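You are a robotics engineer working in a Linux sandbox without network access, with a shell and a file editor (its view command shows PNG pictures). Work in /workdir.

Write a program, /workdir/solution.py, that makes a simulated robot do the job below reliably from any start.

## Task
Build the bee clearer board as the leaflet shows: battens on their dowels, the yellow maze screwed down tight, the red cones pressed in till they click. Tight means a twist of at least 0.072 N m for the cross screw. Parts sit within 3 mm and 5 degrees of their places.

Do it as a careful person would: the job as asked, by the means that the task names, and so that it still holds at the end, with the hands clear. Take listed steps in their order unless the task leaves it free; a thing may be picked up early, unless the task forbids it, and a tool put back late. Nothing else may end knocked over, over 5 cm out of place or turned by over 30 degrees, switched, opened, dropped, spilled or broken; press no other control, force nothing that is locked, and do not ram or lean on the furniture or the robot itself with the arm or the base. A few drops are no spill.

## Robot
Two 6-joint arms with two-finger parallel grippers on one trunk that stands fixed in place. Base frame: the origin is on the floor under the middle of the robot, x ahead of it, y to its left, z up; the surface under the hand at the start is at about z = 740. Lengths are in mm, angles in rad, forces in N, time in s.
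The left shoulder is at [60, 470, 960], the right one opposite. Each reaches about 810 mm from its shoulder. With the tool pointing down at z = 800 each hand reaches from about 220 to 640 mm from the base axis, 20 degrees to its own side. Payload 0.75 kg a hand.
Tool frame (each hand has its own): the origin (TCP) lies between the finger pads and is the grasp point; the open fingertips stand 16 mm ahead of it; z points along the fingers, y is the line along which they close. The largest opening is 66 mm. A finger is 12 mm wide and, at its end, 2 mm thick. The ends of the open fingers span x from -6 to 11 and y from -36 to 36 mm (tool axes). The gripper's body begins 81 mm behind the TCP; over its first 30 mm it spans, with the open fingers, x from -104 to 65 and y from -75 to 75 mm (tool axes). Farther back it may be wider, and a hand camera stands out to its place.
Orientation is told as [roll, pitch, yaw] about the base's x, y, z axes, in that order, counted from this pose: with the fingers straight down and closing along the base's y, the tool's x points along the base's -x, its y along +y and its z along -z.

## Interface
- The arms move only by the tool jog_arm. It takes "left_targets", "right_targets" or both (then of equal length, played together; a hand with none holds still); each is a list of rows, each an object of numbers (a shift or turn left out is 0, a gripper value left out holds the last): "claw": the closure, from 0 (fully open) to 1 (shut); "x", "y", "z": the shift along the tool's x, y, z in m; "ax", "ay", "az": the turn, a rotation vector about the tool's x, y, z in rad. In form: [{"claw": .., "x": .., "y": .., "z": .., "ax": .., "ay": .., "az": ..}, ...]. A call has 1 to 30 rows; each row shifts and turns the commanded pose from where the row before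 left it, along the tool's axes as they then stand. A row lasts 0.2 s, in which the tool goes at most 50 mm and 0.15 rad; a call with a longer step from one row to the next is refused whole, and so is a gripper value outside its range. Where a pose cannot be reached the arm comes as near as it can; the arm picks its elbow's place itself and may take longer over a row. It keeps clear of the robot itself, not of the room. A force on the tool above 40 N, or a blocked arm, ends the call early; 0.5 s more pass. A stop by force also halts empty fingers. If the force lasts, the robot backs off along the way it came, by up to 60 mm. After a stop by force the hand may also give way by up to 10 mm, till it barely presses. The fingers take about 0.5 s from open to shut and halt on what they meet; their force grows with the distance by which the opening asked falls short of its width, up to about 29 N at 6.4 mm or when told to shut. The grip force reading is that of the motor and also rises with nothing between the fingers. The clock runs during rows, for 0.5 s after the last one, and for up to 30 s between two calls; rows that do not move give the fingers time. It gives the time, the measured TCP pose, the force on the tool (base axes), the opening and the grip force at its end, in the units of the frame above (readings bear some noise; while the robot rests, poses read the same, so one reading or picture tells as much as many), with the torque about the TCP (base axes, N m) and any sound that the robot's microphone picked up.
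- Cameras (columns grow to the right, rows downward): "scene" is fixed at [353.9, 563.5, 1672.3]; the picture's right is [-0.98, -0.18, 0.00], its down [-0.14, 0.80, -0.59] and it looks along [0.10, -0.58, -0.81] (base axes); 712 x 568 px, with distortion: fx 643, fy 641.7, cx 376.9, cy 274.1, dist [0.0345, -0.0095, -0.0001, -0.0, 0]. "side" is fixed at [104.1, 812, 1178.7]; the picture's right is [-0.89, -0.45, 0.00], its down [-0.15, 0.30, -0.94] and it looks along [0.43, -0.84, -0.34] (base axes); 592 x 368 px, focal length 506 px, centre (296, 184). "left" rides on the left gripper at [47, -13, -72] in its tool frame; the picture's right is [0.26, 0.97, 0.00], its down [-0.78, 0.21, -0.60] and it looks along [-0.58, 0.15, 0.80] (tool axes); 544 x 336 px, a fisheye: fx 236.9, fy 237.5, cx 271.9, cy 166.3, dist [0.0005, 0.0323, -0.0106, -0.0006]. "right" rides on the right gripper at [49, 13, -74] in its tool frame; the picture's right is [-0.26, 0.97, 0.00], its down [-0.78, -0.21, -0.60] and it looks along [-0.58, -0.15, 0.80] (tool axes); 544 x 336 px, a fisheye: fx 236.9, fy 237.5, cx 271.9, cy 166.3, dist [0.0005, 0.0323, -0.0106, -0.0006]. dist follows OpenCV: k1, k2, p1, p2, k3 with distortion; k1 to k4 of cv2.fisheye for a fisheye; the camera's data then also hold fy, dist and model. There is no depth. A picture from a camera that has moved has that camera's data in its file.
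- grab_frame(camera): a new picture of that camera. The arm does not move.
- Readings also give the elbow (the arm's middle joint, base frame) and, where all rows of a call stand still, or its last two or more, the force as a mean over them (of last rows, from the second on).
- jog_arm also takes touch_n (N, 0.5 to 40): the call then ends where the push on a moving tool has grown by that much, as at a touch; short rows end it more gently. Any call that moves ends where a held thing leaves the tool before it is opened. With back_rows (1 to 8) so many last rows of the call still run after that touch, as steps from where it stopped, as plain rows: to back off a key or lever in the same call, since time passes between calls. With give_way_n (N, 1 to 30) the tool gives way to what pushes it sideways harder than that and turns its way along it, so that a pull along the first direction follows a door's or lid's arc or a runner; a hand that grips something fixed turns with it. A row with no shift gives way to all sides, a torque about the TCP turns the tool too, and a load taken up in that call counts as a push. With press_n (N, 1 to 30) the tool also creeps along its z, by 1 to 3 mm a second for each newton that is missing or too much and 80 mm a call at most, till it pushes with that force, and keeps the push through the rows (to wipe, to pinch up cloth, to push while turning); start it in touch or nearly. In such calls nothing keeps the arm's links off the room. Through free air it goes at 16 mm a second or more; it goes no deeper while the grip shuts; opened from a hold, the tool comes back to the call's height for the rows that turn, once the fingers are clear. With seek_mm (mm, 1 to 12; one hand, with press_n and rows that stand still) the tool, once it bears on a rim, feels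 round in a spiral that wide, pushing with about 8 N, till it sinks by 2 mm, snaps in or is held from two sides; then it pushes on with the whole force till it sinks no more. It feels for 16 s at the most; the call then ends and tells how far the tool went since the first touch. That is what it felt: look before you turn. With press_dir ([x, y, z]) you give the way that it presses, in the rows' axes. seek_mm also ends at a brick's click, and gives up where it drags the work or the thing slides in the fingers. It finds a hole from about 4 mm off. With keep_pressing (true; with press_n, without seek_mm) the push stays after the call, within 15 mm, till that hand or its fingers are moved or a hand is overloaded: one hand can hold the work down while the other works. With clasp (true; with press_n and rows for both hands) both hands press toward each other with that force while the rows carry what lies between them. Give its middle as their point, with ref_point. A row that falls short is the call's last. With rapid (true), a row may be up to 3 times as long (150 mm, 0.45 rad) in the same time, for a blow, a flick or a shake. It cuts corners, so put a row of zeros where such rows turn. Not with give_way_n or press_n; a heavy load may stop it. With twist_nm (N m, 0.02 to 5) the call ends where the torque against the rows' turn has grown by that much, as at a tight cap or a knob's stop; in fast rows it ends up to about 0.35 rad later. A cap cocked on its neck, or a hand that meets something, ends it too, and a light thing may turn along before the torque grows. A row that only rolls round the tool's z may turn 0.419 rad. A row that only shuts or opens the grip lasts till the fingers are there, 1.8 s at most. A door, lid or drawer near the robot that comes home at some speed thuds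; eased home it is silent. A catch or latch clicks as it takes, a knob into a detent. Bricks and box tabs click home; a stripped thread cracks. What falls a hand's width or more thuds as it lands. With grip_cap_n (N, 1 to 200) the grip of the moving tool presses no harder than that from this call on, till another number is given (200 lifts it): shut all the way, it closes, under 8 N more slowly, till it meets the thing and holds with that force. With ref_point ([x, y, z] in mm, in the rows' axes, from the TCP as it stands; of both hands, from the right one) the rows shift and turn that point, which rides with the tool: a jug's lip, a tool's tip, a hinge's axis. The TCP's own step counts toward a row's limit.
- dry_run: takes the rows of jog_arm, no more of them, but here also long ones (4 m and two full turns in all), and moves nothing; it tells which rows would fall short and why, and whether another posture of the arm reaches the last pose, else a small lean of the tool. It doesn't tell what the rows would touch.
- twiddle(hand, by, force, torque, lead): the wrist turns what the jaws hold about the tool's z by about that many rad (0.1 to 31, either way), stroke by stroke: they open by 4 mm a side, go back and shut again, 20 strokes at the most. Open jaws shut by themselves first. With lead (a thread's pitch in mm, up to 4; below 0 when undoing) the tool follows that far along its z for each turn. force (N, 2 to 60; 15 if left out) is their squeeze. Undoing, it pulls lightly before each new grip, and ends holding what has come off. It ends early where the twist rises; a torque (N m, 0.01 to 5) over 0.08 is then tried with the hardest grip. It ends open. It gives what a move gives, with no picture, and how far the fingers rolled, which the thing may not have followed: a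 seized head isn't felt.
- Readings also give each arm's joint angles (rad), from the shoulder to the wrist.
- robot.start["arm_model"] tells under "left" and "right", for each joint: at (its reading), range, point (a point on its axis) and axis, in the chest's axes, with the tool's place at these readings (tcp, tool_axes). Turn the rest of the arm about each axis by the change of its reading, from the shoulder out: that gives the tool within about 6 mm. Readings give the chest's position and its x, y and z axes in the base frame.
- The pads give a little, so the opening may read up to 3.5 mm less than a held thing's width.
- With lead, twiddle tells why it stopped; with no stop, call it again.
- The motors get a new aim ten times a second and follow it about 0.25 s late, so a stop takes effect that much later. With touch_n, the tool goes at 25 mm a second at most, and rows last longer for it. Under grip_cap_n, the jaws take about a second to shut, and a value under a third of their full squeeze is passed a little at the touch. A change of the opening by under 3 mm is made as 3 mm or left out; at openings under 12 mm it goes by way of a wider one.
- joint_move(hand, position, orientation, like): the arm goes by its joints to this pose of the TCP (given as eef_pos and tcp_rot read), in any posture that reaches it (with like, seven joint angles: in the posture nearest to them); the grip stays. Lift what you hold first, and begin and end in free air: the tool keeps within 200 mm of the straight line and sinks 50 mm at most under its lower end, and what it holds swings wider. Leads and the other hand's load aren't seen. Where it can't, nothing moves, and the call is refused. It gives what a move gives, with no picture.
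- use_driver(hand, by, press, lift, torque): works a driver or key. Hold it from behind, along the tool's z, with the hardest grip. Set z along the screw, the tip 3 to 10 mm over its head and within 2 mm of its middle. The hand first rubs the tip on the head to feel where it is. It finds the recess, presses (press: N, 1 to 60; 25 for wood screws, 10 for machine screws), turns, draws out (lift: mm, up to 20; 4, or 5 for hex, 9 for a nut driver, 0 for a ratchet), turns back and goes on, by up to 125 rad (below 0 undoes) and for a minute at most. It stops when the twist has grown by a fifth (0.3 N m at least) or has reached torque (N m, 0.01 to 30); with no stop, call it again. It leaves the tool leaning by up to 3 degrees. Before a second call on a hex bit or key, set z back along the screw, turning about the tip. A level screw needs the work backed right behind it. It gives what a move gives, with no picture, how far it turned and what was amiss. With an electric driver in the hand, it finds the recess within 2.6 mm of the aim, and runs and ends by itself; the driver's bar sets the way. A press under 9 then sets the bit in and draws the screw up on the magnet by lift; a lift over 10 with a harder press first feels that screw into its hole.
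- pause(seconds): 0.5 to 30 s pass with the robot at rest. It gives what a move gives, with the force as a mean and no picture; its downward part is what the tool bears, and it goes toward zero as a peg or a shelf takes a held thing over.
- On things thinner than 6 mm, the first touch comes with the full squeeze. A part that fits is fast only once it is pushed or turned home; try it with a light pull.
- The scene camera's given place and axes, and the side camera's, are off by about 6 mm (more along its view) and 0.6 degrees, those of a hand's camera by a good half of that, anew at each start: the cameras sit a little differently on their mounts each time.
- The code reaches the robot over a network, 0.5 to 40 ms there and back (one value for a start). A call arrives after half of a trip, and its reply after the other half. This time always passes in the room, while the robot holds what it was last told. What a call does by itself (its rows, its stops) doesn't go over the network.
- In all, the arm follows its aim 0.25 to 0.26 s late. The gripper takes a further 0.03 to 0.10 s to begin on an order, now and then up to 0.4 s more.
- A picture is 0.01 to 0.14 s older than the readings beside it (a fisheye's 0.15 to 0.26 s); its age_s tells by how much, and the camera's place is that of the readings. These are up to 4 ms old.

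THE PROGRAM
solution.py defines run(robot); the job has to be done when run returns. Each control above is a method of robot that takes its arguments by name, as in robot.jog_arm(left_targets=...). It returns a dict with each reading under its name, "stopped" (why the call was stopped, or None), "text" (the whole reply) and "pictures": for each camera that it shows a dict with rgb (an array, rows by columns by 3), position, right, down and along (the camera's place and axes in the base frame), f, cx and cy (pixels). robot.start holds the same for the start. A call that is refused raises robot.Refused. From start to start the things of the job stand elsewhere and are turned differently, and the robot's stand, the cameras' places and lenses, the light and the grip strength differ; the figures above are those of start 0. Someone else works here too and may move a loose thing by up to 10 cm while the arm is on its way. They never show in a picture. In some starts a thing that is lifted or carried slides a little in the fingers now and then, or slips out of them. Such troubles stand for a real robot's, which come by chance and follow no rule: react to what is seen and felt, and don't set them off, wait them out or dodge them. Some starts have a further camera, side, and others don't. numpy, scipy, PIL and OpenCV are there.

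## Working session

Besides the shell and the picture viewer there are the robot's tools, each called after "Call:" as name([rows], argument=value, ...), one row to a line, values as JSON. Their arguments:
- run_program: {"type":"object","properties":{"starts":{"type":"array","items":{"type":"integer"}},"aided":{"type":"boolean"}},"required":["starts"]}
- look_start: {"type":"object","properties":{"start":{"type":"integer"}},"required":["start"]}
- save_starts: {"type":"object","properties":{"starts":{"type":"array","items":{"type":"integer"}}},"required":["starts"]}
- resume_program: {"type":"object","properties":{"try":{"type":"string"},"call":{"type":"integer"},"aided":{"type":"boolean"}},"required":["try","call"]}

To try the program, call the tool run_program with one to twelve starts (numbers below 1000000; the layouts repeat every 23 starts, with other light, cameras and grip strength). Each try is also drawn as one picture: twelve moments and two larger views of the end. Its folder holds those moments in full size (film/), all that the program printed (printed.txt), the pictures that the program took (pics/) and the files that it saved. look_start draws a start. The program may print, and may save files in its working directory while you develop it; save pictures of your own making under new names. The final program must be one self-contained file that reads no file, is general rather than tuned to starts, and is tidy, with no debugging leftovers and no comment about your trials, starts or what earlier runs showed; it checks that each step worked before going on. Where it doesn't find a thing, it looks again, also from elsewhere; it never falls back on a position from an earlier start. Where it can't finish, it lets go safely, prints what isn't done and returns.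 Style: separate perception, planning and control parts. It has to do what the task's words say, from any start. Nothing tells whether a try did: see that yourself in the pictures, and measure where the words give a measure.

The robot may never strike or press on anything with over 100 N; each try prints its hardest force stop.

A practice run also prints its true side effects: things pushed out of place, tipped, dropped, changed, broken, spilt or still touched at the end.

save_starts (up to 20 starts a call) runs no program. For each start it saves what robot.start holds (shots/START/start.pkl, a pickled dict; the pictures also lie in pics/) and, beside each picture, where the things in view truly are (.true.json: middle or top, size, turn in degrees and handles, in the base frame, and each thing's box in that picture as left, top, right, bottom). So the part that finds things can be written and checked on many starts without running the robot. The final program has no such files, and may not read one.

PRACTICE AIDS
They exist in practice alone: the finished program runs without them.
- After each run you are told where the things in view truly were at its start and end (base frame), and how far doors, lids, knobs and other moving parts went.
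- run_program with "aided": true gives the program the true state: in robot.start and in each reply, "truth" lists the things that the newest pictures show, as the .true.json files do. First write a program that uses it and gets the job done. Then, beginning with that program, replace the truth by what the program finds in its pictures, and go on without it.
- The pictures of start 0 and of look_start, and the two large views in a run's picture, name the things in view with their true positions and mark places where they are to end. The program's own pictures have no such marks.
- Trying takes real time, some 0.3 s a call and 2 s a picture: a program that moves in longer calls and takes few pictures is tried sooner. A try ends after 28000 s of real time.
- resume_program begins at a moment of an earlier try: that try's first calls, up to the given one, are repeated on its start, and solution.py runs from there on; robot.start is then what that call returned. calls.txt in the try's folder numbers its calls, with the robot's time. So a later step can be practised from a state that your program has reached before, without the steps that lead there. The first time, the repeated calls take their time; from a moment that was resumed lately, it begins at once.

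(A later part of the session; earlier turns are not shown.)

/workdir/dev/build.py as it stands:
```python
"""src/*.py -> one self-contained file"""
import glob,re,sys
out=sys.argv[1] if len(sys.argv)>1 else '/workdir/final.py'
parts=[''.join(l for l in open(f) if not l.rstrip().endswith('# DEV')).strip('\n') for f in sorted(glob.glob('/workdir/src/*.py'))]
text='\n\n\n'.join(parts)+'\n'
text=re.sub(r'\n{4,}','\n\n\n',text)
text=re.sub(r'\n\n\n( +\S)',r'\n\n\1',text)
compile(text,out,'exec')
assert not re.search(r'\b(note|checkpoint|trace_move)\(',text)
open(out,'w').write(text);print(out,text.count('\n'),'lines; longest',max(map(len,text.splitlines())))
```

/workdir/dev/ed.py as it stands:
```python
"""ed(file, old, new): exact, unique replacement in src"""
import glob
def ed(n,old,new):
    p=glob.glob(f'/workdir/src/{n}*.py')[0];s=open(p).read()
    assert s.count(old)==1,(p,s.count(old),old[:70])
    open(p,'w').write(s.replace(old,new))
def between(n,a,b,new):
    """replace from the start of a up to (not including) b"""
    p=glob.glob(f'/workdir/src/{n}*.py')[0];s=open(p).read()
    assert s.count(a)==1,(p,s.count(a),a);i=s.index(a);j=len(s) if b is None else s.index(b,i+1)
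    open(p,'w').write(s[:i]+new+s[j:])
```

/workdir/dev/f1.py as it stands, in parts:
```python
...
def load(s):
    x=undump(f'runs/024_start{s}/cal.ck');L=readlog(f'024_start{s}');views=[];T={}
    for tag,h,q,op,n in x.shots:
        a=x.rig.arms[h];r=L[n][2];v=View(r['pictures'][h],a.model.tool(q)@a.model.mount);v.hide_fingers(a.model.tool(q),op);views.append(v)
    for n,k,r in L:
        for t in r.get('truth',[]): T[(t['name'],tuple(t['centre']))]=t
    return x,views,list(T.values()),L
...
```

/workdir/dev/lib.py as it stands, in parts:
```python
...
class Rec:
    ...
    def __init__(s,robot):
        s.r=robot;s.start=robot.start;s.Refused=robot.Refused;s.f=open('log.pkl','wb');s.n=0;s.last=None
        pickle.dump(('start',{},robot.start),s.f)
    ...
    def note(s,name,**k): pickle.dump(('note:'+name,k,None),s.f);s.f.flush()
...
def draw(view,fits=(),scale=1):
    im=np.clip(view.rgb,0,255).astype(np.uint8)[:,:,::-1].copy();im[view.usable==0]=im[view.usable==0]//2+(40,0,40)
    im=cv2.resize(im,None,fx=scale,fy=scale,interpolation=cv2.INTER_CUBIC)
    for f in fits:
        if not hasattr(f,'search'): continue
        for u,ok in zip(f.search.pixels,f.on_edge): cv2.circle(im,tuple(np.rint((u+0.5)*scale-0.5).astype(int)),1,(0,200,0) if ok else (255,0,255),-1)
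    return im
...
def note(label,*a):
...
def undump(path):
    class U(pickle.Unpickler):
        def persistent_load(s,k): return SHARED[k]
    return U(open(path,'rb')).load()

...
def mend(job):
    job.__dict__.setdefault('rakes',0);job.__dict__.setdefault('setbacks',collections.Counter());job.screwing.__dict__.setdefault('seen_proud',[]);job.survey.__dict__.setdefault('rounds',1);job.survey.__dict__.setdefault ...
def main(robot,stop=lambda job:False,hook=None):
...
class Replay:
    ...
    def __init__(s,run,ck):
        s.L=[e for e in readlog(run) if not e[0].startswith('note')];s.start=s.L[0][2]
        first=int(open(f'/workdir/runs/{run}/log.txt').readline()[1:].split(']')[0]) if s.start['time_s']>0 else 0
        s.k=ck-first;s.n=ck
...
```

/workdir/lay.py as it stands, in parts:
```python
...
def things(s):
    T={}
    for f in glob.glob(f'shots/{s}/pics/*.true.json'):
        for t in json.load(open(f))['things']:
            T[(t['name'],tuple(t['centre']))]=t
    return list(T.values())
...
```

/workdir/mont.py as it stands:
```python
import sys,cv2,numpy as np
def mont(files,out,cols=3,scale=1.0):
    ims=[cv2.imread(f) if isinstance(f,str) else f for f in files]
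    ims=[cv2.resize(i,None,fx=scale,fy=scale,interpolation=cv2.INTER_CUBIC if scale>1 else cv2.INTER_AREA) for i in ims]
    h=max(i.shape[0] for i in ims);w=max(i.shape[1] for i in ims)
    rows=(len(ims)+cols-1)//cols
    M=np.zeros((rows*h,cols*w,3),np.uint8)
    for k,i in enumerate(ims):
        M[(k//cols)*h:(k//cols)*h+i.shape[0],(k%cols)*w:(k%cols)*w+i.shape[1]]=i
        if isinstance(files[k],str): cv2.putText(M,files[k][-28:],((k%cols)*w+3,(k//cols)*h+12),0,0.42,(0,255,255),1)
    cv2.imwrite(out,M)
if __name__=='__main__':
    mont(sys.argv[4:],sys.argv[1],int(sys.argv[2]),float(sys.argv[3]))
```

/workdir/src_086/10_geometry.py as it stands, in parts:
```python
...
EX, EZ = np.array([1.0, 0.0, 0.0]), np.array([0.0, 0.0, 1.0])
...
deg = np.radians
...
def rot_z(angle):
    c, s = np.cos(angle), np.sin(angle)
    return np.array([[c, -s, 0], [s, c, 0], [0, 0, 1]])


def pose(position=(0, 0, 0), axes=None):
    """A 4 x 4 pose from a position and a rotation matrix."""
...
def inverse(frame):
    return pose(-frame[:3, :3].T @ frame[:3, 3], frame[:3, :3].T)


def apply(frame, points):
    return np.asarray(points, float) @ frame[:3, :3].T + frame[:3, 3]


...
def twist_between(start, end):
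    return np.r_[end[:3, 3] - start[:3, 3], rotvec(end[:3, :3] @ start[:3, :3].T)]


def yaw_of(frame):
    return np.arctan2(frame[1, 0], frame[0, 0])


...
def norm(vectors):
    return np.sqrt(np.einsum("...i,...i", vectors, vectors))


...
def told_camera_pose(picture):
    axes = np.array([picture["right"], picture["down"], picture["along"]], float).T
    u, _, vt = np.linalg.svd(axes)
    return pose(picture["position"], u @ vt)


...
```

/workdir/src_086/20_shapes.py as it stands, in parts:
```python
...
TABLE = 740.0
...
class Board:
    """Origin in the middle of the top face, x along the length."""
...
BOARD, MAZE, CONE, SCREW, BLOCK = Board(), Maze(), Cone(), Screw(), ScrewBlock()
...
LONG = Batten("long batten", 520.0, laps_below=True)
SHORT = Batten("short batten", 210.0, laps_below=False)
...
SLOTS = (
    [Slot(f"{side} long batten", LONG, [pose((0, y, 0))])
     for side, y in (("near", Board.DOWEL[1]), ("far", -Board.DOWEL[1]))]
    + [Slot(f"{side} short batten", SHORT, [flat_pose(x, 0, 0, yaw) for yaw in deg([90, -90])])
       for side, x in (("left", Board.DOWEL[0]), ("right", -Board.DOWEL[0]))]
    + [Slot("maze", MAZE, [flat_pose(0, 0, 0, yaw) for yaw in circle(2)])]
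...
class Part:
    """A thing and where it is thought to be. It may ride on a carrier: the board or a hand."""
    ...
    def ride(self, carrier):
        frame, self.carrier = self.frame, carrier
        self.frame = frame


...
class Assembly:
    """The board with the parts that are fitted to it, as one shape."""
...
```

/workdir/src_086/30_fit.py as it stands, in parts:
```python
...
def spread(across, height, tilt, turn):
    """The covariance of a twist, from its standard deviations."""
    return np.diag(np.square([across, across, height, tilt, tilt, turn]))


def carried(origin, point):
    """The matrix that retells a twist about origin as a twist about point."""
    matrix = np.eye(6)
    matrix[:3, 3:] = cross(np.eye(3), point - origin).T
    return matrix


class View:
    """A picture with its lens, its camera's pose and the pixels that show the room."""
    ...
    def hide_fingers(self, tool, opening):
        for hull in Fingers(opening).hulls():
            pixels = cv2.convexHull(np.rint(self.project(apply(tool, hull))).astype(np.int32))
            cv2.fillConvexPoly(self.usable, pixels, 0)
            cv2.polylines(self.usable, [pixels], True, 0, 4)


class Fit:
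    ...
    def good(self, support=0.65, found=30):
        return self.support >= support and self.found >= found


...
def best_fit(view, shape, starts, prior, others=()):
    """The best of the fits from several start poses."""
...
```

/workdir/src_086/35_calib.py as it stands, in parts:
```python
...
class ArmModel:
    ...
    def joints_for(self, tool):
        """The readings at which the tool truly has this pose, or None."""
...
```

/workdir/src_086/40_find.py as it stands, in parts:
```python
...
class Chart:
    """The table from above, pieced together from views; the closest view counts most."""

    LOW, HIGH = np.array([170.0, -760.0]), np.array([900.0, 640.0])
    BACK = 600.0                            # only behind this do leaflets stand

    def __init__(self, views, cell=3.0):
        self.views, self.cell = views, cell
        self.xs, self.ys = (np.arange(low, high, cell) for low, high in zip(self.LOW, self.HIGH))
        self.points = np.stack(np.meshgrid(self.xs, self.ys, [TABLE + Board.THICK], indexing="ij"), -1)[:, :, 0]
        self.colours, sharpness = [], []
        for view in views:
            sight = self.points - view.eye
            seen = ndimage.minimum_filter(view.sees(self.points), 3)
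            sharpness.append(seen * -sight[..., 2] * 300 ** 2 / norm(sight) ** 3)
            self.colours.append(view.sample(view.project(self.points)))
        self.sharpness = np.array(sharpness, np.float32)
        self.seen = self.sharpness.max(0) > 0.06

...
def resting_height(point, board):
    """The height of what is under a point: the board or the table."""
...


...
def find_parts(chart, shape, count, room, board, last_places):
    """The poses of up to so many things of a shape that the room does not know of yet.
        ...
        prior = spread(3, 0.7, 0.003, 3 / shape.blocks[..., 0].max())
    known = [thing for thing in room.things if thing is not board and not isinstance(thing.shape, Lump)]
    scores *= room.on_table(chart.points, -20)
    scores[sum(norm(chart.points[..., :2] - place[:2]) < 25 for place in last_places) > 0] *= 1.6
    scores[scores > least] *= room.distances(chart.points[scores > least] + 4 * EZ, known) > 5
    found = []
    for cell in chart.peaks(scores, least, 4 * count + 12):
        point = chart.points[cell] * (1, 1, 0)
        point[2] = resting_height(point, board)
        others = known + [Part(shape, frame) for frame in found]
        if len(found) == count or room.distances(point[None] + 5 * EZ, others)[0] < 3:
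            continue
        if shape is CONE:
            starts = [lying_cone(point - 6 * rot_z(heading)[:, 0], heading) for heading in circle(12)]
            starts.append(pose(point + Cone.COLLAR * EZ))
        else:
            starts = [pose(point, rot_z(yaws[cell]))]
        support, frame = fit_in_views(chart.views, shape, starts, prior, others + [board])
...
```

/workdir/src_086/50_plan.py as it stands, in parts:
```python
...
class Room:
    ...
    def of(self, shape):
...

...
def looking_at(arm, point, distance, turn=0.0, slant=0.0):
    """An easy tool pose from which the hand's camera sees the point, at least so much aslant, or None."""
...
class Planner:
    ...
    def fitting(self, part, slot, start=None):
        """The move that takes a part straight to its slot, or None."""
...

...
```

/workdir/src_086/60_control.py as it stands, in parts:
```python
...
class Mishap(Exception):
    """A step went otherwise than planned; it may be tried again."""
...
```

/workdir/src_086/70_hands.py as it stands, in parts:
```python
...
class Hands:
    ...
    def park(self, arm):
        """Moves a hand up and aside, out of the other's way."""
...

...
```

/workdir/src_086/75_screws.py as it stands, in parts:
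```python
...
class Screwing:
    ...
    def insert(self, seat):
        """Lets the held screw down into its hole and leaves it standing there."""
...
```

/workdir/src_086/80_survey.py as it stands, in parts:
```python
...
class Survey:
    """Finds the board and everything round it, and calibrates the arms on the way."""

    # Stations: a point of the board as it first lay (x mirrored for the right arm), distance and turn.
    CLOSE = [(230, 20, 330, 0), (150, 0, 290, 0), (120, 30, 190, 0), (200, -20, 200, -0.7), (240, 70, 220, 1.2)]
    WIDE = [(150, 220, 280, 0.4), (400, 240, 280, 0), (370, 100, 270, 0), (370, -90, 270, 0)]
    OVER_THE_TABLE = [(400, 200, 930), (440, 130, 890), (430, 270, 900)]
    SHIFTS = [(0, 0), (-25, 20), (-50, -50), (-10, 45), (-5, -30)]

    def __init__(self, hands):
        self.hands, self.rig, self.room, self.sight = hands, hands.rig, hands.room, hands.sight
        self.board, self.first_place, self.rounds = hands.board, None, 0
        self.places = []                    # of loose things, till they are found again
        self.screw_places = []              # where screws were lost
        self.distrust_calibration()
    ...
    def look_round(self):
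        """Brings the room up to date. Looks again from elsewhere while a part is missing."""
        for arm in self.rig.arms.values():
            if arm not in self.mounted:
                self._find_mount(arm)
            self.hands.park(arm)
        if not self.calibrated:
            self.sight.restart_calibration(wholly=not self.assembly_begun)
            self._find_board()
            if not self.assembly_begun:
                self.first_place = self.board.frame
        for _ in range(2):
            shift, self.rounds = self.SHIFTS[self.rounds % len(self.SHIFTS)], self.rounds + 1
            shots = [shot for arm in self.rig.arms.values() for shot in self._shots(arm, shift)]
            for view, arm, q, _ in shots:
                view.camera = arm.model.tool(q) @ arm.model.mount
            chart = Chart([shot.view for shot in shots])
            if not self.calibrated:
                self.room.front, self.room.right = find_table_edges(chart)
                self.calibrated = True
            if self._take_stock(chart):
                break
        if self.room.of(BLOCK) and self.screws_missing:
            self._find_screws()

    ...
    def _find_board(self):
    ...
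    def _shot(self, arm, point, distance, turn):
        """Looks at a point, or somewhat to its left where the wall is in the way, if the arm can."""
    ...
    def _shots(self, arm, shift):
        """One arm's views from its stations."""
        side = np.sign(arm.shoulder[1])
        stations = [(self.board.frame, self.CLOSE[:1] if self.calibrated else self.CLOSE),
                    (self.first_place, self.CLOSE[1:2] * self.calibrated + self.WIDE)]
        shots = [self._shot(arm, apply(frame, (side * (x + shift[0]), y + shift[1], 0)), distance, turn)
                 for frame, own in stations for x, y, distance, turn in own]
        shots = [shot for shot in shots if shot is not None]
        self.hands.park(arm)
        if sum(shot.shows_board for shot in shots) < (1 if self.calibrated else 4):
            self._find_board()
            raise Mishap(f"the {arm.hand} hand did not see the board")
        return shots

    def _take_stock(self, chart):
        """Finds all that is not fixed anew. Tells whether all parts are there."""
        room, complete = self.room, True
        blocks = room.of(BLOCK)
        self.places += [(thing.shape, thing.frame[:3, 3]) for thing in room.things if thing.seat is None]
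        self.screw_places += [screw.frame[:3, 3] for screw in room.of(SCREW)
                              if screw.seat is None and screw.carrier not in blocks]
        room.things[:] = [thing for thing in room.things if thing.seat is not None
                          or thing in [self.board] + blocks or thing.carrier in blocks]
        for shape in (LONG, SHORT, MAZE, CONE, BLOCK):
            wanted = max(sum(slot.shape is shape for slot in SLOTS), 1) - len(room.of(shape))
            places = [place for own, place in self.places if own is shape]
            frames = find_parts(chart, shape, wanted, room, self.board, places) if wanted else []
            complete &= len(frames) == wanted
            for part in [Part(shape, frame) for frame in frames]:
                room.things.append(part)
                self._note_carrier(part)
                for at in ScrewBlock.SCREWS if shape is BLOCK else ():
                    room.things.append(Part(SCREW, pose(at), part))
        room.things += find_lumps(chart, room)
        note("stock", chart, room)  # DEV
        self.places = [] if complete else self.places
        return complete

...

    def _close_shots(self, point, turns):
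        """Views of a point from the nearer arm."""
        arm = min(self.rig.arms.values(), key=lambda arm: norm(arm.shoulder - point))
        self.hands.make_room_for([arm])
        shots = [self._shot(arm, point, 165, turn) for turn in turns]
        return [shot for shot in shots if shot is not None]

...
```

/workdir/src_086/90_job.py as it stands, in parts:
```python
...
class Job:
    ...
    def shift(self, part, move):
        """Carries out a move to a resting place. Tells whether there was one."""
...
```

```bash
cd /workdir && cat > dev/r5.py <<'E'
import sys;sys.path.insert(0,'/workdir/dev')
from lib import *
import json
from PIL import Image
def pic(run,name):
    j=json.load(open(f'/workdir/runs/{run}/pics/{name}.json'));j['rgb']=np.array(Image.open(f'/workdir/runs/{run}/pics/{name}.png').convert('RGB'));return j
if __name__=='__main__':
    ims=[]
    job,_=undump('/workdir/runs/084_start316/ck/46.ck');mount=job.rig.arms['right'].model.mount
    for n in (35,38,40,43,45,48):
        p=pic('086_start339',f'{n:03d}_right');cam=told_camera_pose(p);v=View(p,cam);v.hide_fingers(cam@inverse(mount),66)
        f0=pose((610,-84,749),rot_z(deg(87)))
        L=carried(v.eye,f0[:3,3])
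        f=best_fit(v,Assembly([]),[f0]*10,L@spread(12,12,.04,.04)@L.T)
        print(n,'%.2f %d w%.2f'%(f.support,f.found,f.weakest),twist_between(f0,f.frame)*[1,1,1,1e3,1e3,1e3]);ims.append(draw(v,[f]))
    mont(ims,'/workdir/v/a.png',2,1.2)
E
python dev/r5.py
```

```text
35 0.34 58 w0.14 [-46.08 -13.2   -5.11 -32.41  51.92   4.03]
38 0.87 158 w0.75 [ 15.02 -13.22  -0.21 -30.4  -62.87 -50.1 ]
40 0.89 186 w0.82 [  9.27  -4.97   1.44 -25.5  -50.07 -43.78]
43 0.84 142 w0.81 [  8.42  -2.04   0.63 -18.57 -43.6  -41.34]
45 0.46 99 w0.37 [-15.04 -19.16  34.85  -3.84  75.14   0.55]
48 0.51 89 w0.41 [-48.01 -12.19   8.15  10.13   5.    38.79]
```

View /workdir/v/a.png

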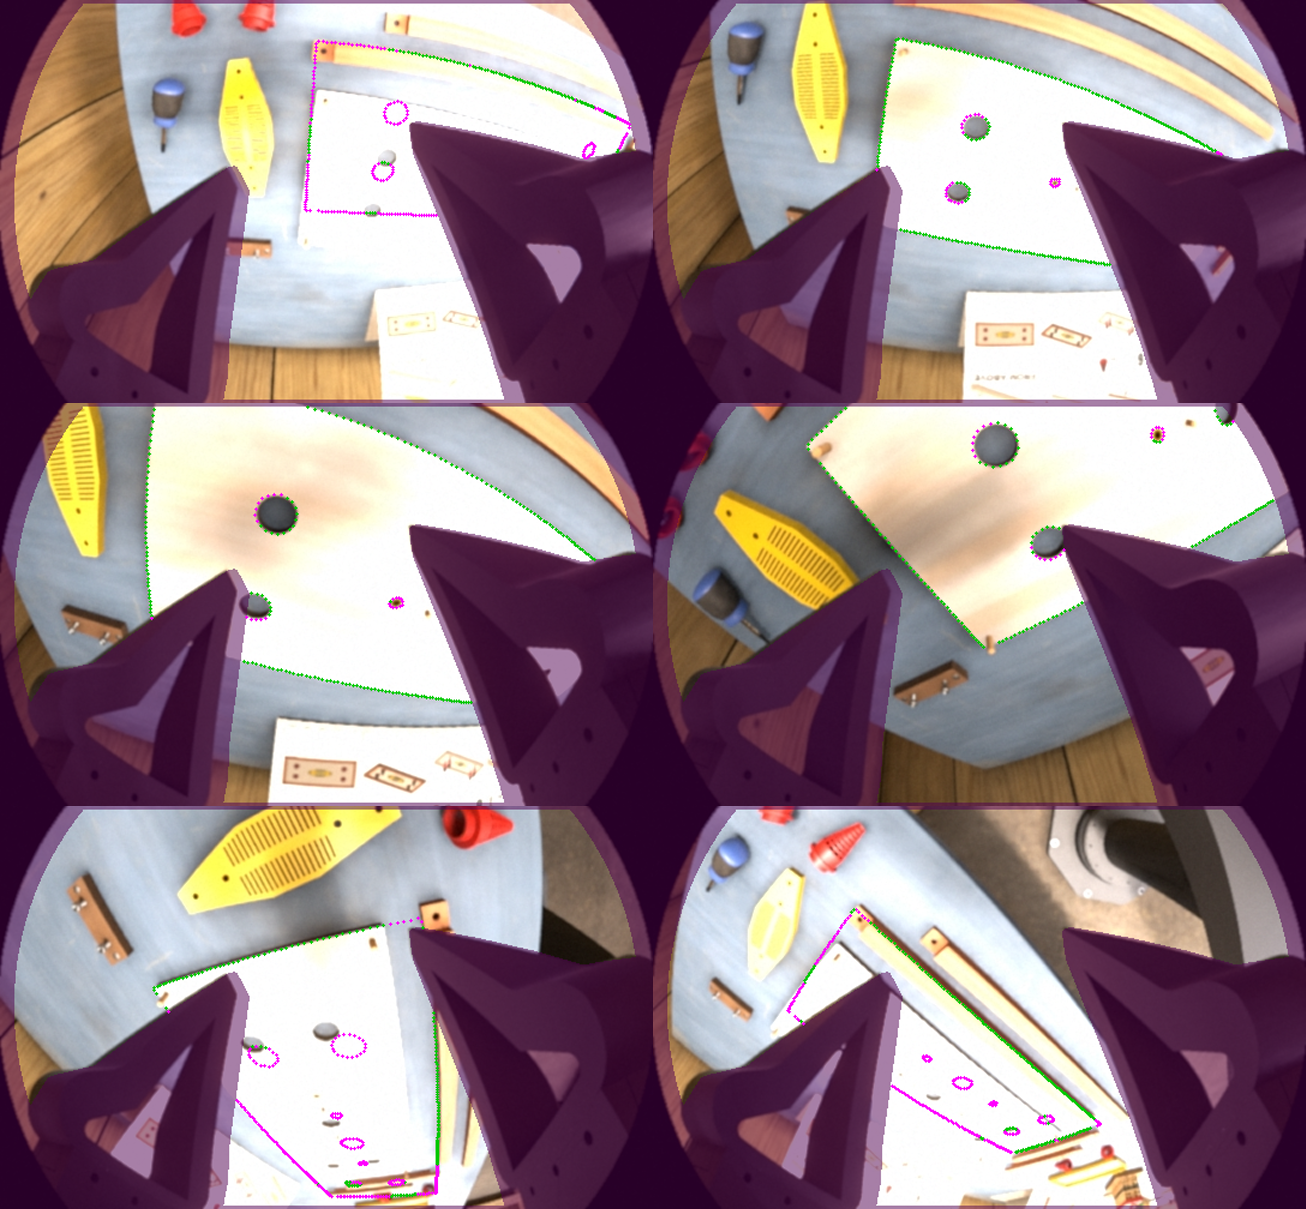

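```bash
cd /workdir && python - <<'E'
import sys;sys.path.insert(0,'/workdir/dev')
from ed import *
ed('40','''    """The table from above, pieced together from views; the closest view counts most."""''','''    """The table, or a higher floor, from above, pieced together from views; the closest view counts most."""''')
ed('40','''    def __init__(self, views, cell=3.0):
        self.views, self.cell = views, cell
''','''    def __init__(self, views, cell=3.0, floor=TABLE):
        self.views, self.cell, self.floor = views, cell, floor
''')
ed('40','''self.ys, [TABLE + Board.THICK], indexing''','''self.ys, [floor + Board.THICK], indexing''')
ed('40','''        point[2] = resting_height(point, board)
        others = known''','''        point[2] = max(resting_height(point, board), chart.floor)
        others = known''')
ed('80','''    OVER_THE_TABLE =''','''    CLOSER = [(170, -20, 190, -0.7), (140, 0, 190, 0), (200, 0, 220, -0.4), (110, -20, 200, -0.4)]
    OVER_THE_TABLE =''')
ed('80','''        for _ in range(2):
            shift, self.rounds''','''        for again in (False, True):
            shift, self.rounds''')
ed('80','''self._shots(arm, shift)]
''','''self._shots(arm, shift)]
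            for place in self._empty_places()[-2:] if again else ():
                shots += self._close_shots(place * (1, 1, 0) + TABLE * EZ, [0, 0.7, -0.7], 200)
''')
ed('80','''        """One arm's views from its stations."""
        side = np.sign(arm.shoulder[1])
        stations = [(self.board.frame, self.CLOSE[:1] if self.calibrated else self.CLOSE),
                    (self.first_place, self.CLOSE[1:2] * self.calibrated + self.WIDE)]
        shots = [self._shot(arm, apply(frame, (side * (x + shift[0]), y + shift[1], 0)), distance, turn)
                 for frame, own in stations for x, y, distance, turn in own]
        shots = [shot for shot in shots if shot is not None]
        self.hands.park(arm)
        if sum(shot.shows_board for shot in shots) < (1 if self.calibrated else 4):
            self._find_board()
            raise Mishap(f"the {arm.hand} hand did not see the board")
        return shots
''','''        """One arm's views from its stations, and from closer ones if the board does not show from afar."""
        side, needed = np.sign(arm.shoulder[1]), 1 if self.calibrated else 4

        def seen_from(frame, stations):
            tried = [self._shot(arm, apply(frame, (side * (x + shift[0]), y + shift[1], 0)), distance, turn)
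                     for x, y, distance, turn in stations]
            return [shot for shot in tried if shot is not None]

        shots = seen_from(self.board.frame, self.CLOSE[:1] if self.calibrated else self.CLOSE)
        shots += seen_from(self.first_place, self.CLOSE[1:2] * self.calibrated + self.WIDE)
        if sum(shot.shows_board for shot in shots) < needed:
            shots += seen_from(self.board.frame, self.CLOSER)
        self.hands.park(arm)
        if sum(shot.shows_board for shot in shots) < needed:
            self._find_board()
            raise Mishap(f"the {arm.hand} hand did not see the board")
        return shots

    def _empty_places(self):
        """Where loose things were last that have not been found there again."""
        return [place for shape, place in self.places if shape is not BOARD and shape in (LONG, SHORT, MAZE, CONE)
                and all(norm((thing.frame[:3, 3] - place)[:2]) > 25 for thing in self.room.of(shape))]
'''.replace('shape is not BOARD and ',''))
ed('80','''            complete &= len(frames) == wanted
''','''            if wanted and not frames and shape in (SHORT, MAZE) and self.assembly_begun:        # lying on battens?
                above = Chart(chart.views, floor=TABLE + Board.THICK + LONG.blocks[..., 2].max())
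                frames = find_parts(above, shape, wanted, room, self.board, places)
            complete &= len(frames) == wanted
''')
ed('80','''    def _close_shots(self, point, turns):''','''    def _close_shots(self, point, turns, distance=165):''')
ed('80','''self._shot(arm, point, 165, turn)''','''self._shot(arm, point, distance, turn)''')
E
cat > dev/r6.py <<'E'
import sys;sys.path.insert(0,'/workdir/dev')
from r5 import *
import lib
lib.note=lambda l,*a: print(l,a) if l=='find' else None
print(LONG.blocks[...,2].max())
job,_=undump('/workdir/runs/084_start316/ck/241.ck');mend(job)
job.board.frame=pose((394,-130,749),rot_z(deg(90)));room=job.room;room.front=280;room.right=-620
room.things[:]=[t for t in room.things if t.seat is not None or t is job.board]
run='086_start333';fs=sorted([f[:-4] for f in os.listdir(f'/workdir/runs/{run}/pics') if f.endswith('right.png')],key=lambda f:int(f.split('_')[0]))[-12:-6]
views=[];mount=job.rig.arms['right'].model.mount;f0=job.board.frame
for n in fs:
    p=pic(run,n);cam=told_camera_pose(p);v=View(p,cam);v.hide_fingers(cam@inverse(mount),66);L=carried(v.eye,f0[:3,3])
    f=best_fit(v,job.sight.assembly,[f0]*10,L@spread(12,12,.04,.04)@L.T);print(n,'%.2f %d'%(f.support,f.found))
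    if f.good(.7,50): v.camera=f0@inverse(f.frame)@cam;views.append(v)
for floor in (TABLE,TABLE+27):
    fr=find_parts(Chart(views,floor=floor),MAZE,1,room,job.board,[]);print(floor,[(f[:3,3],np.degrees(yaw_of(f))) for f in fr])
maze=Part(MAZE,fr[0] if fr else pose((492,-240,767),rot_z(deg(56))));room.things.append(maze);maze.ride(job.board)
m=job.planner.fitting(maze,[s for s in SLOTS if s.shape is MAZE][0]);print(m and m.cost)
job.survey.places=[(MAZE,np.array([500,-300,800.])),(BLOCK,np.zeros(3))];print(job.survey._empty_places())
for arm in job.arms:
  for b in (f0,pose((440,-10,749),rot_z(deg(90))),pose((610,-84,749),rot_z(deg(87))),pose((640,-90,749),rot_z(deg(90)))):
    s=np.sign(arm.shoulder[1]);print(arm.hand,[ (lambda t:t is not None and arm.model.joints_for(t) is not None)(looking_at(arm,apply(b,(s*x,y,0)),d,t)) for x,y,d,t in Survey.CLOSER])
E
python dev/r6.py | cut -c1-150
```

```text
18.0
849_right 0.85 157
851_right 0.79 138
853_right 0.84 173
855_right 0.80 74
857_right 0.79 69
859_right 0.00 0
740.0 []
find ('maze', 0.3722435534000397, array([ 488., -244.]), 0.8205925415403645)
767.0 [(array([ 491.6 , -240.98,  767.99]), np.float64(56.82597166250753))]
0.0
[array([ 500., -300.,  800.])]
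left [True, True, True, True]
left [True, True, True, True]
left [True, True, True, True]
left [True, True, True, True]
right [True, True, True, True]
right [True, True, True, True]
right [True, True, True, True]
right [True, True, True, True]
```

```bash
cd /workdir && cat > solution.py <<'E'
import sys
sys.path.insert(0,'/workdir/dev')
import lib
from lib import *
def hook(job):
    S=job.survey
    S.look_round();lib.note('FIRST DONE')
    old=S._take_stock;first=[1]
    def stock(chart):
        ok=old(chart)
        if first:
            first.pop();maze=job.room.of(MAZE)
            S.places=[(MAZE,m.frame[:3,3]) for m in maze] or S.places
            job.room.things[:]=[t for t in job.room.things if t not in maze];return False
        return ok
    S._take_stock=stock
    S.look_round();lib.note('SECOND DONE')
    return True
def run(robot): lib.main(robot,hook=hook)
E
```

```text
(no output)
```

Call:
run_program(starts=[339])

```text
start 339: the program ran to its end; ended at 323 s after 153 calls; force stops 0; side effects: none; picture: runs/087_start339/film.png
truly, at the start (base frame, mm): clearer board middle [610.0, -84.0, 753.0], turned -93.0 degrees; long batten middle [404.0, -16.0, 749.0], turned -88.0 degrees; short batten middle [563.0, 226.0, 749.0], turned -4.0 degrees; long batten middle [450.0, -85.0, 749.0], turned -90.0 degrees; short batten middle [627.0, 282.0, 749.0], turned -3.0 degrees; escape maze middle [543.0, -413.0, 745.0], turned 5.0 degrees; escape cone middle [491.0, 373.0, 752.0], turned 104.0 degrees; escape cone middle [609.0, 355.0, 752.0], turned 16.0 degrees; escape cone middle [404.0, -397.0, 752.0], turned -156.0 degrees; escape cone middle [406.0, -476.0, 752.0], turned -155.0 degrees; stubby screwdriver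 middle [524.0, -507.0, 756.0], turned -17.0 degrees
truly, at the end (base frame, mm): clearer board middle [610.0, -84.0, 753.0], turned -93.0 degrees; long batten middle [404.0, -16.0, 749.0], turned -88.0 degrees; short batten middle [563.0, 226.0, 749.0], turned -4.0 degrees; long batten middle [450.0, -85.0, 749.0], turned -90.0 degrees; short batten middle [627.0, 282.0, 749.0], turned -3.0 degrees; escape maze middle [543.0, -413.0, 745.0], turned 5.0 degrees; escape cone middle [491.0, 373.0, 752.0], turned 104.0 degrees; escape cone middle [609.0, 355.0, 752.0], turned 16.0 degrees; escape cone middle [404.0, -397.0, 752.0], turned -156.0 degrees; escape cone middle [406.0, -476.0, 752.0], turned -155.0 degrees; cross screw middle [717.0, -452.0, 754.0], turned -90.0 degrees; stubby screwdriver middle [524.0, -507.0, 756.0], turned -17.0 degrees; scrap tray middle [595.0, 500.0, 751.0], turned -90.0 degrees; wing nut middle [526.0, 685.0, 862.0], turned -30.0 degrees; roof board middle [555.0, 735.0, 845.0], turned -30.0 degrees; nest board middle [555.0, 735.0, 829.0], turned -30.0 degrees
```

```bash
cd /workdir && python dev/build.py solution.py && python dev/unused.py solution.py && python -m py_compile solution.py; grep -v "travel\|find short\|find long\|find cone\|find screw" runs/087_start339/log.txt | cut -c1-150 | tail -n 100
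```

```text
solution.py 2902 lines; longest 120
unused: []
edges {'eye'}
[]
[43] board #25 0.86 28 w0.76 (1.5 -1.3 -0.1 -0.2 0.3 -4.4)
[43] board #26 0.86 28 w0.76 (1.5 -1.3 -0.1 -0.2 0.3 -4.4)
[43] board #27 0.86 28 w0.76 (1.5 -1.3 -0.1 -0.3 0.4 -4.4)
[45] board #28 0.74 55 w0.68 (1.8 0.2 -2.0 -3.0 0.6 -11.6)
[45] board #29 0.74 55 w0.68 (1.8 0.2 -2.0 -3.0 0.6 -11.7)
[45] board #30 0.74 55 w0.68 (1.8 0.2 -2.0 -3.0 0.6 -11.6)
[46] find maze 0.50 (533.0 -412.0) 0.81
[46] stock #31 332.00 -559.00 board (602.1 -82.1) short (444.5 70.7) short (620.5 281.5) maze (535.2 -410.9) cone (586.7 348.4) cone (478.8 356.1) con
[48] board #32 1.00 113 w0.99 (1.7 -1.8 0.0 0.0 -0.1 -5.6)
[50] board #33 1.00 158 w0.99 (1.0 -0.9 0.8 -1.5 -1.2 0.1)
[52] board #34 1.00 133 w0.97 (-1.0 -0.0 -0.6 0.5 -0.2 -0.1)
[54] board #35 0.97 68 w0.93 (0.0 -0.0 -0.1 0.5 -0.1 -0.0)
[56] board #36 0.95 50 w0.91 (0.3 0.7 -0.4 0.8 0.2 1.0)
[58] board #37 1.00 85 w0.99 (-0.8 0.5 -0.4 0.4 1.0 -1.2)
[61] board #38 0.67 99 w0.61 (-1.8 -0.4 -1.0 -1.7 -0.1 1.3)
[61] board #39 0.67 99 w0.61 (-1.8 -0.4 -1.0 -1.7 -0.1 1.3)
[61] board #40 0.67 99 w0.61 (-1.8 -0.4 -0.9 -1.6 -0.1 1.3)
[63] board #41 0.73 128 w0.72 (-1.6 0.1 0.7 0.5 -1.5 2.4)
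[63] board #42 0.73 128 w0.72 (-1.6 0.1 0.7 0.5 -1.5 2.4)
[63] board #43 0.73 128 w0.72 (-1.6 0.1 0.7 0.5 -1.5 2.4)
[65] board #44 0.60 86 w0.59 (-4.4 3.5 2.1 1.1 -2.1 13.8)
[65] board #45 0.60 86 w0.59 (-4.4 3.5 2.1 1.1 -2.1 13.8)
[65] board #46 0.60 86 w0.59 (-4.4 3.5 2.1 1.1 -2.1 13.8)
[67] board #47 0.68 31 w0.48 (2.0 -1.9 0.9 0.6 -1.8 -10.0)
[67] board #48 0.68 31 w0.48 (2.0 -1.9 0.9 0.6 -1.8 -10.0)
[67] board #49 0.69 31 w0.50 (2.0 -1.9 1.0 0.7 -2.0 -10.1)
[69] board #50 0.42 18 w0.05 (47.9 -2.7 0.6 0.3 -0.8 -1.7)
[69] board #51 0.41 18 w0.03 (47.9 -2.6 0.4 0.1 -0.1 -1.4)
[69] board #52 0.33 16 w0.09 (74.0 -4.1 0.6 0.2 -0.4 0.2)
[71] board #53 0.63 41 w0.44 (-2.0 1.0 -2.4 -3.4 2.0 -2.5)
[71] board #54 0.63 41 w0.45 (-2.6 0.9 -1.8 -2.5 1.7 -1.5)
[71] board #55 0.64 43 w0.43 (-1.3 1.0 -2.9 -4.2 2.2 -3.8)
[73] board #56 0.84 167 w0.78 (0.2 0.8 0.1 -2.1 5.3 -1.4)
[75] board #57 0.88 187 w0.82 (-1.6 -0.8 0.5 0.1 -2.2 3.8)
[77] board #58 0.90 189 w0.81 (0.5 0.5 -0.1 1.0 -0.6 -0.3)
[79] board #59 0.84 169 w0.76 (1.2 0.2 -0.1 -1.1 -0.4 -0.7)
[80] find maze 0.79 (533.0 -409.0) 0.59
[80] find maze 0.36 (623.0 557.0) 0.00
[80] stock #60 332.00 -559.00 board (603.0 -82.6) screw (710.6 -428.6) screw (710.5 -406.7) screw (710.7 -450.7) short (619.2 282.0) short (555.2 226.
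[80] FIRST DONE 
[82] board #61 0.99 162 w0.99 (-0.3 -0.4 -0.1 0.1 0.2 -1.8)
[84] board #62 1.00 176 w0.98 (0.3 0.5 -0.6 0.8 1.9 1.3)
[86] board #63 1.00 126 w0.97 (-0.6 -0.3 0.1 -0.8 -0.1 -0.4)
[88] board #64 0.98 66 w0.95 (-0.1 -1.4 -0.0 -0.3 0.7 -1.6)
[90] board #65 1.00 46 w0.97 (-0.3 0.1 -0.1 -0.0 0.4 -0.1)
[92] board #66 0.98 79 w0.94 (-0.4 0.2 -0.4 0.6 1.5 -0.1)
[95] board #67 0.55 100 w0.47 (-1.5 0.2 1.9 0.3 -2.6 -1.9)
[95] board #68 0.55 101 w0.47 (-1.5 0.2 1.8 -0.1 -3.8 -2.1)
[95] board #69 0.55 101 w0.47 (-1.5 0.2 1.7 -0.2 -4.3 -2.2)
[97] board #70 0.83 154 w0.76 (-1.1 0.4 1.0 1.1 -4.8 1.4)
[99] board #71 0.61 120 w0.56 (0.4 0.7 1.2 -0.2 -2.0 1.8)
[101] board #72 0.47 22 w0.09 (0.2 -0.6 -0.4 -0.3 2.1 -2.5)
[101] board #73 0.48 22 w0.09 (0.6 -0.7 -0.3 -0.4 1.3 -6.5)
[101] board #74 0.54 26 w0.22 (6.1 -1.3 -0.1 -0.2 -0.0 -10.2)
[103] board #75 0.93 89 w0.89 (3.5 -0.6 0.7 -0.7 -1.2 -5.0)
[105] board #76 0.88 71 w0.84 (0.2 1.2 -1.1 -1.4 1.0 -1.1)
[106] find maze 0.82 (536.0 -409.0) 0.58
[106] stock #77 332.00 -559.00 board (603.4 -82.3) screw (710.6 -428.6) screw (710.5 -406.7) screw (710.7 -450.7) long  (397.6 -15.2) long  (443.5 -85
[108] board #78 1.00 109 w0.99 (-0.9 -1.6 0.1 -0.8 0.5 1.8)
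[110] board #79 1.00 143 w0.99 (-0.5 0.1 -0.5 0.5 1.4 0.3)
[112] board #80 0.99 135 w0.94 (0.3 0.1 -0.0 0.6 -0.3 0.6)
[114] board #81 0.97 68 w0.95 (0.0 -0.7 0.6 -0.6 -0.5 -0.6)
[116] board #82 0.99 50 w0.96 (0.5 -0.2 0.7 -0.6 -1.1 0.3)
[118] board #83 1.00 75 w0.99 (-0.3 0.1 -0.4 0.6 0.4 -0.5)
[121] board #84 0.52 53 w0.33 (-0.9 -1.0 -1.0 -1.3 1.1 -4.0)
[121] board #85 0.53 53 w0.34 (-0.5 -1.1 -0.4 -0.6 -0.0 -6.5)
[121] board #86 0.52 53 w0.34 (-0.3 -1.1 -0.2 -0.4 -0.2 -7.6)
[123] board #87 0.60 89 w0.58 (-1.8 -0.2 0.2 -0.1 -0.3 0.5)
[123] board #88 0.60 89 w0.58 (-1.8 -0.2 0.2 -0.1 -0.3 0.5)
[123] board #89 0.60 89 w0.58 (-1.8 -0.2 0.2 -0.1 -0.3 0.5)
[125] board #90 0.60 78 w0.57 (-5.0 0.8 1.6 0.9 -1.4 7.7)
[125] board #91 0.60 78 w0.57 (-5.1 0.8 1.6 0.9 -1.4 7.7)
[125] board #92 0.60 78 w0.57 (-5.1 0.8 1.6 0.9 -1.4 7.7)
[127] board #93 0.89 31 w0.79 (2.8 -2.4 2.3 1.6 -5.7 -11.6)
[127] board #94 0.89 31 w0.79 (2.8 -2.4 2.3 1.6 -5.7 -11.6)
[127] board #95 0.89 31 w0.79 (2.8 -2.4 2.3 1.6 -5.7 -11.6)
[129] board #96 0.50 18 w0.12 (48.4 -4.0 0.4 0.1 -0.5 -4.5)
[129] board #97 0.64 21 w0.12 (25.2 -2.6 0.2 0.1 -0.5 -5.2)
[129] board #98 0.50 18 w0.12 (48.9 -4.0 0.3 0.1 -0.3 -4.7)
[131] board #99 0.67 44 w0.52 (-0.8 -0.7 1.8 3.5 -0.5 -6.5)
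[131] board #100 0.67 44 w0.52 (-0.7 -0.7 1.7 3.5 -0.5 -6.5)
[131] board #101 0.67 44 w0.52 (-0.7 -0.7 1.7 3.5 -0.5 -6.5)
[133] board #102 0.83 151 w0.76 (0.5 -0.3 0.3 1.7 2.1 -4.2)
[135] board #103 0.88 199 w0.77 (-1.3 0.2 0.2 0.7 -1.2 5.8)
[137] board #104 0.89 168 w0.82 (1.1 0.2 -0.4 0.7 -0.6 -4.4)
[139] board #105 0.88 208 w0.73 (-0.5 -0.1 -0.2 -0.9 2.2 1.8)
[142] board #106 1.00 158 w0.99 (-0.3 1.1 -0.4 0.8 0.8 0.6)
[144] board #107 0.98 120 w0.92 (0.5 0.0 -0.0 -1.3 1.5 0.9)
[146] board #108 1.00 221 w0.99 (-0.3 -0.5 0.3 0.3 -0.6 -1.4)
[149] board #109 0.93 66 w0.88 (2.0 -0.4 0.9 -0.1 -1.2 -2.0)
[151] board #110 0.45 39 w0.07 (1.3 -1.1 -0.5 -0.8 1.6 -3.6)
[151] board #111 0.47 40 w0.08 (-1.8 -0.5 -1.1 -1.5 1.8 -6.2)
[151] board #112 0.45 37 w0.06 (-2.9 -0.8 -0.5 -0.8 0.4 -8.0)
[153] board #113 0.78 66 w0.72 (1.3 0.4 -0.6 -1.2 0.5 -4.7)
[153] board #114 0.73 61 w0.70 (0.3 0.6 0.0 -0.4 0.8 -1.2)
[153] board #115 0.75 61 w0.69 (-0.2 0.8 0.3 0.0 0.9 0.4)
[153] find maze 0.76 (536.0 -412.0) 0.70
[153] stock #116 332.00 -559.00 board (604.3 -82.3) screw (710.6 -428.6) screw (710.5 -406.7) screw (710.7 -450.7) long  (398.9 -14.1) long  (443.0 -8
[153] SECOND DONE 
[153] END t=323 cpu=148 wall=381
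```

```bash
cd /workdir && cp solution.py dev/cand_088.py && rm -rf src_088 && cp -r src src_088 && grep -c "DEV\|note(" solution.py; grep -n "note(\|DEV" solution.py | head -5
```

```text
4
792:    DEVIATIONS = np.array([0.025, 0.025, 0.025, 0.045, 0.045, 0.03] + [0.008] * 6 + [4, 4, 5, 0.008, 0.008]
797:        self.errors = np.zeros(len(self.DEVIATIONS))
848:        deviations = np.r_[ArmModel.DEVIATIONS, ArmModel.DEVIATIONS, 0, 0, 0]
852:        size = len(ArmModel.DEVIATIONS)
```

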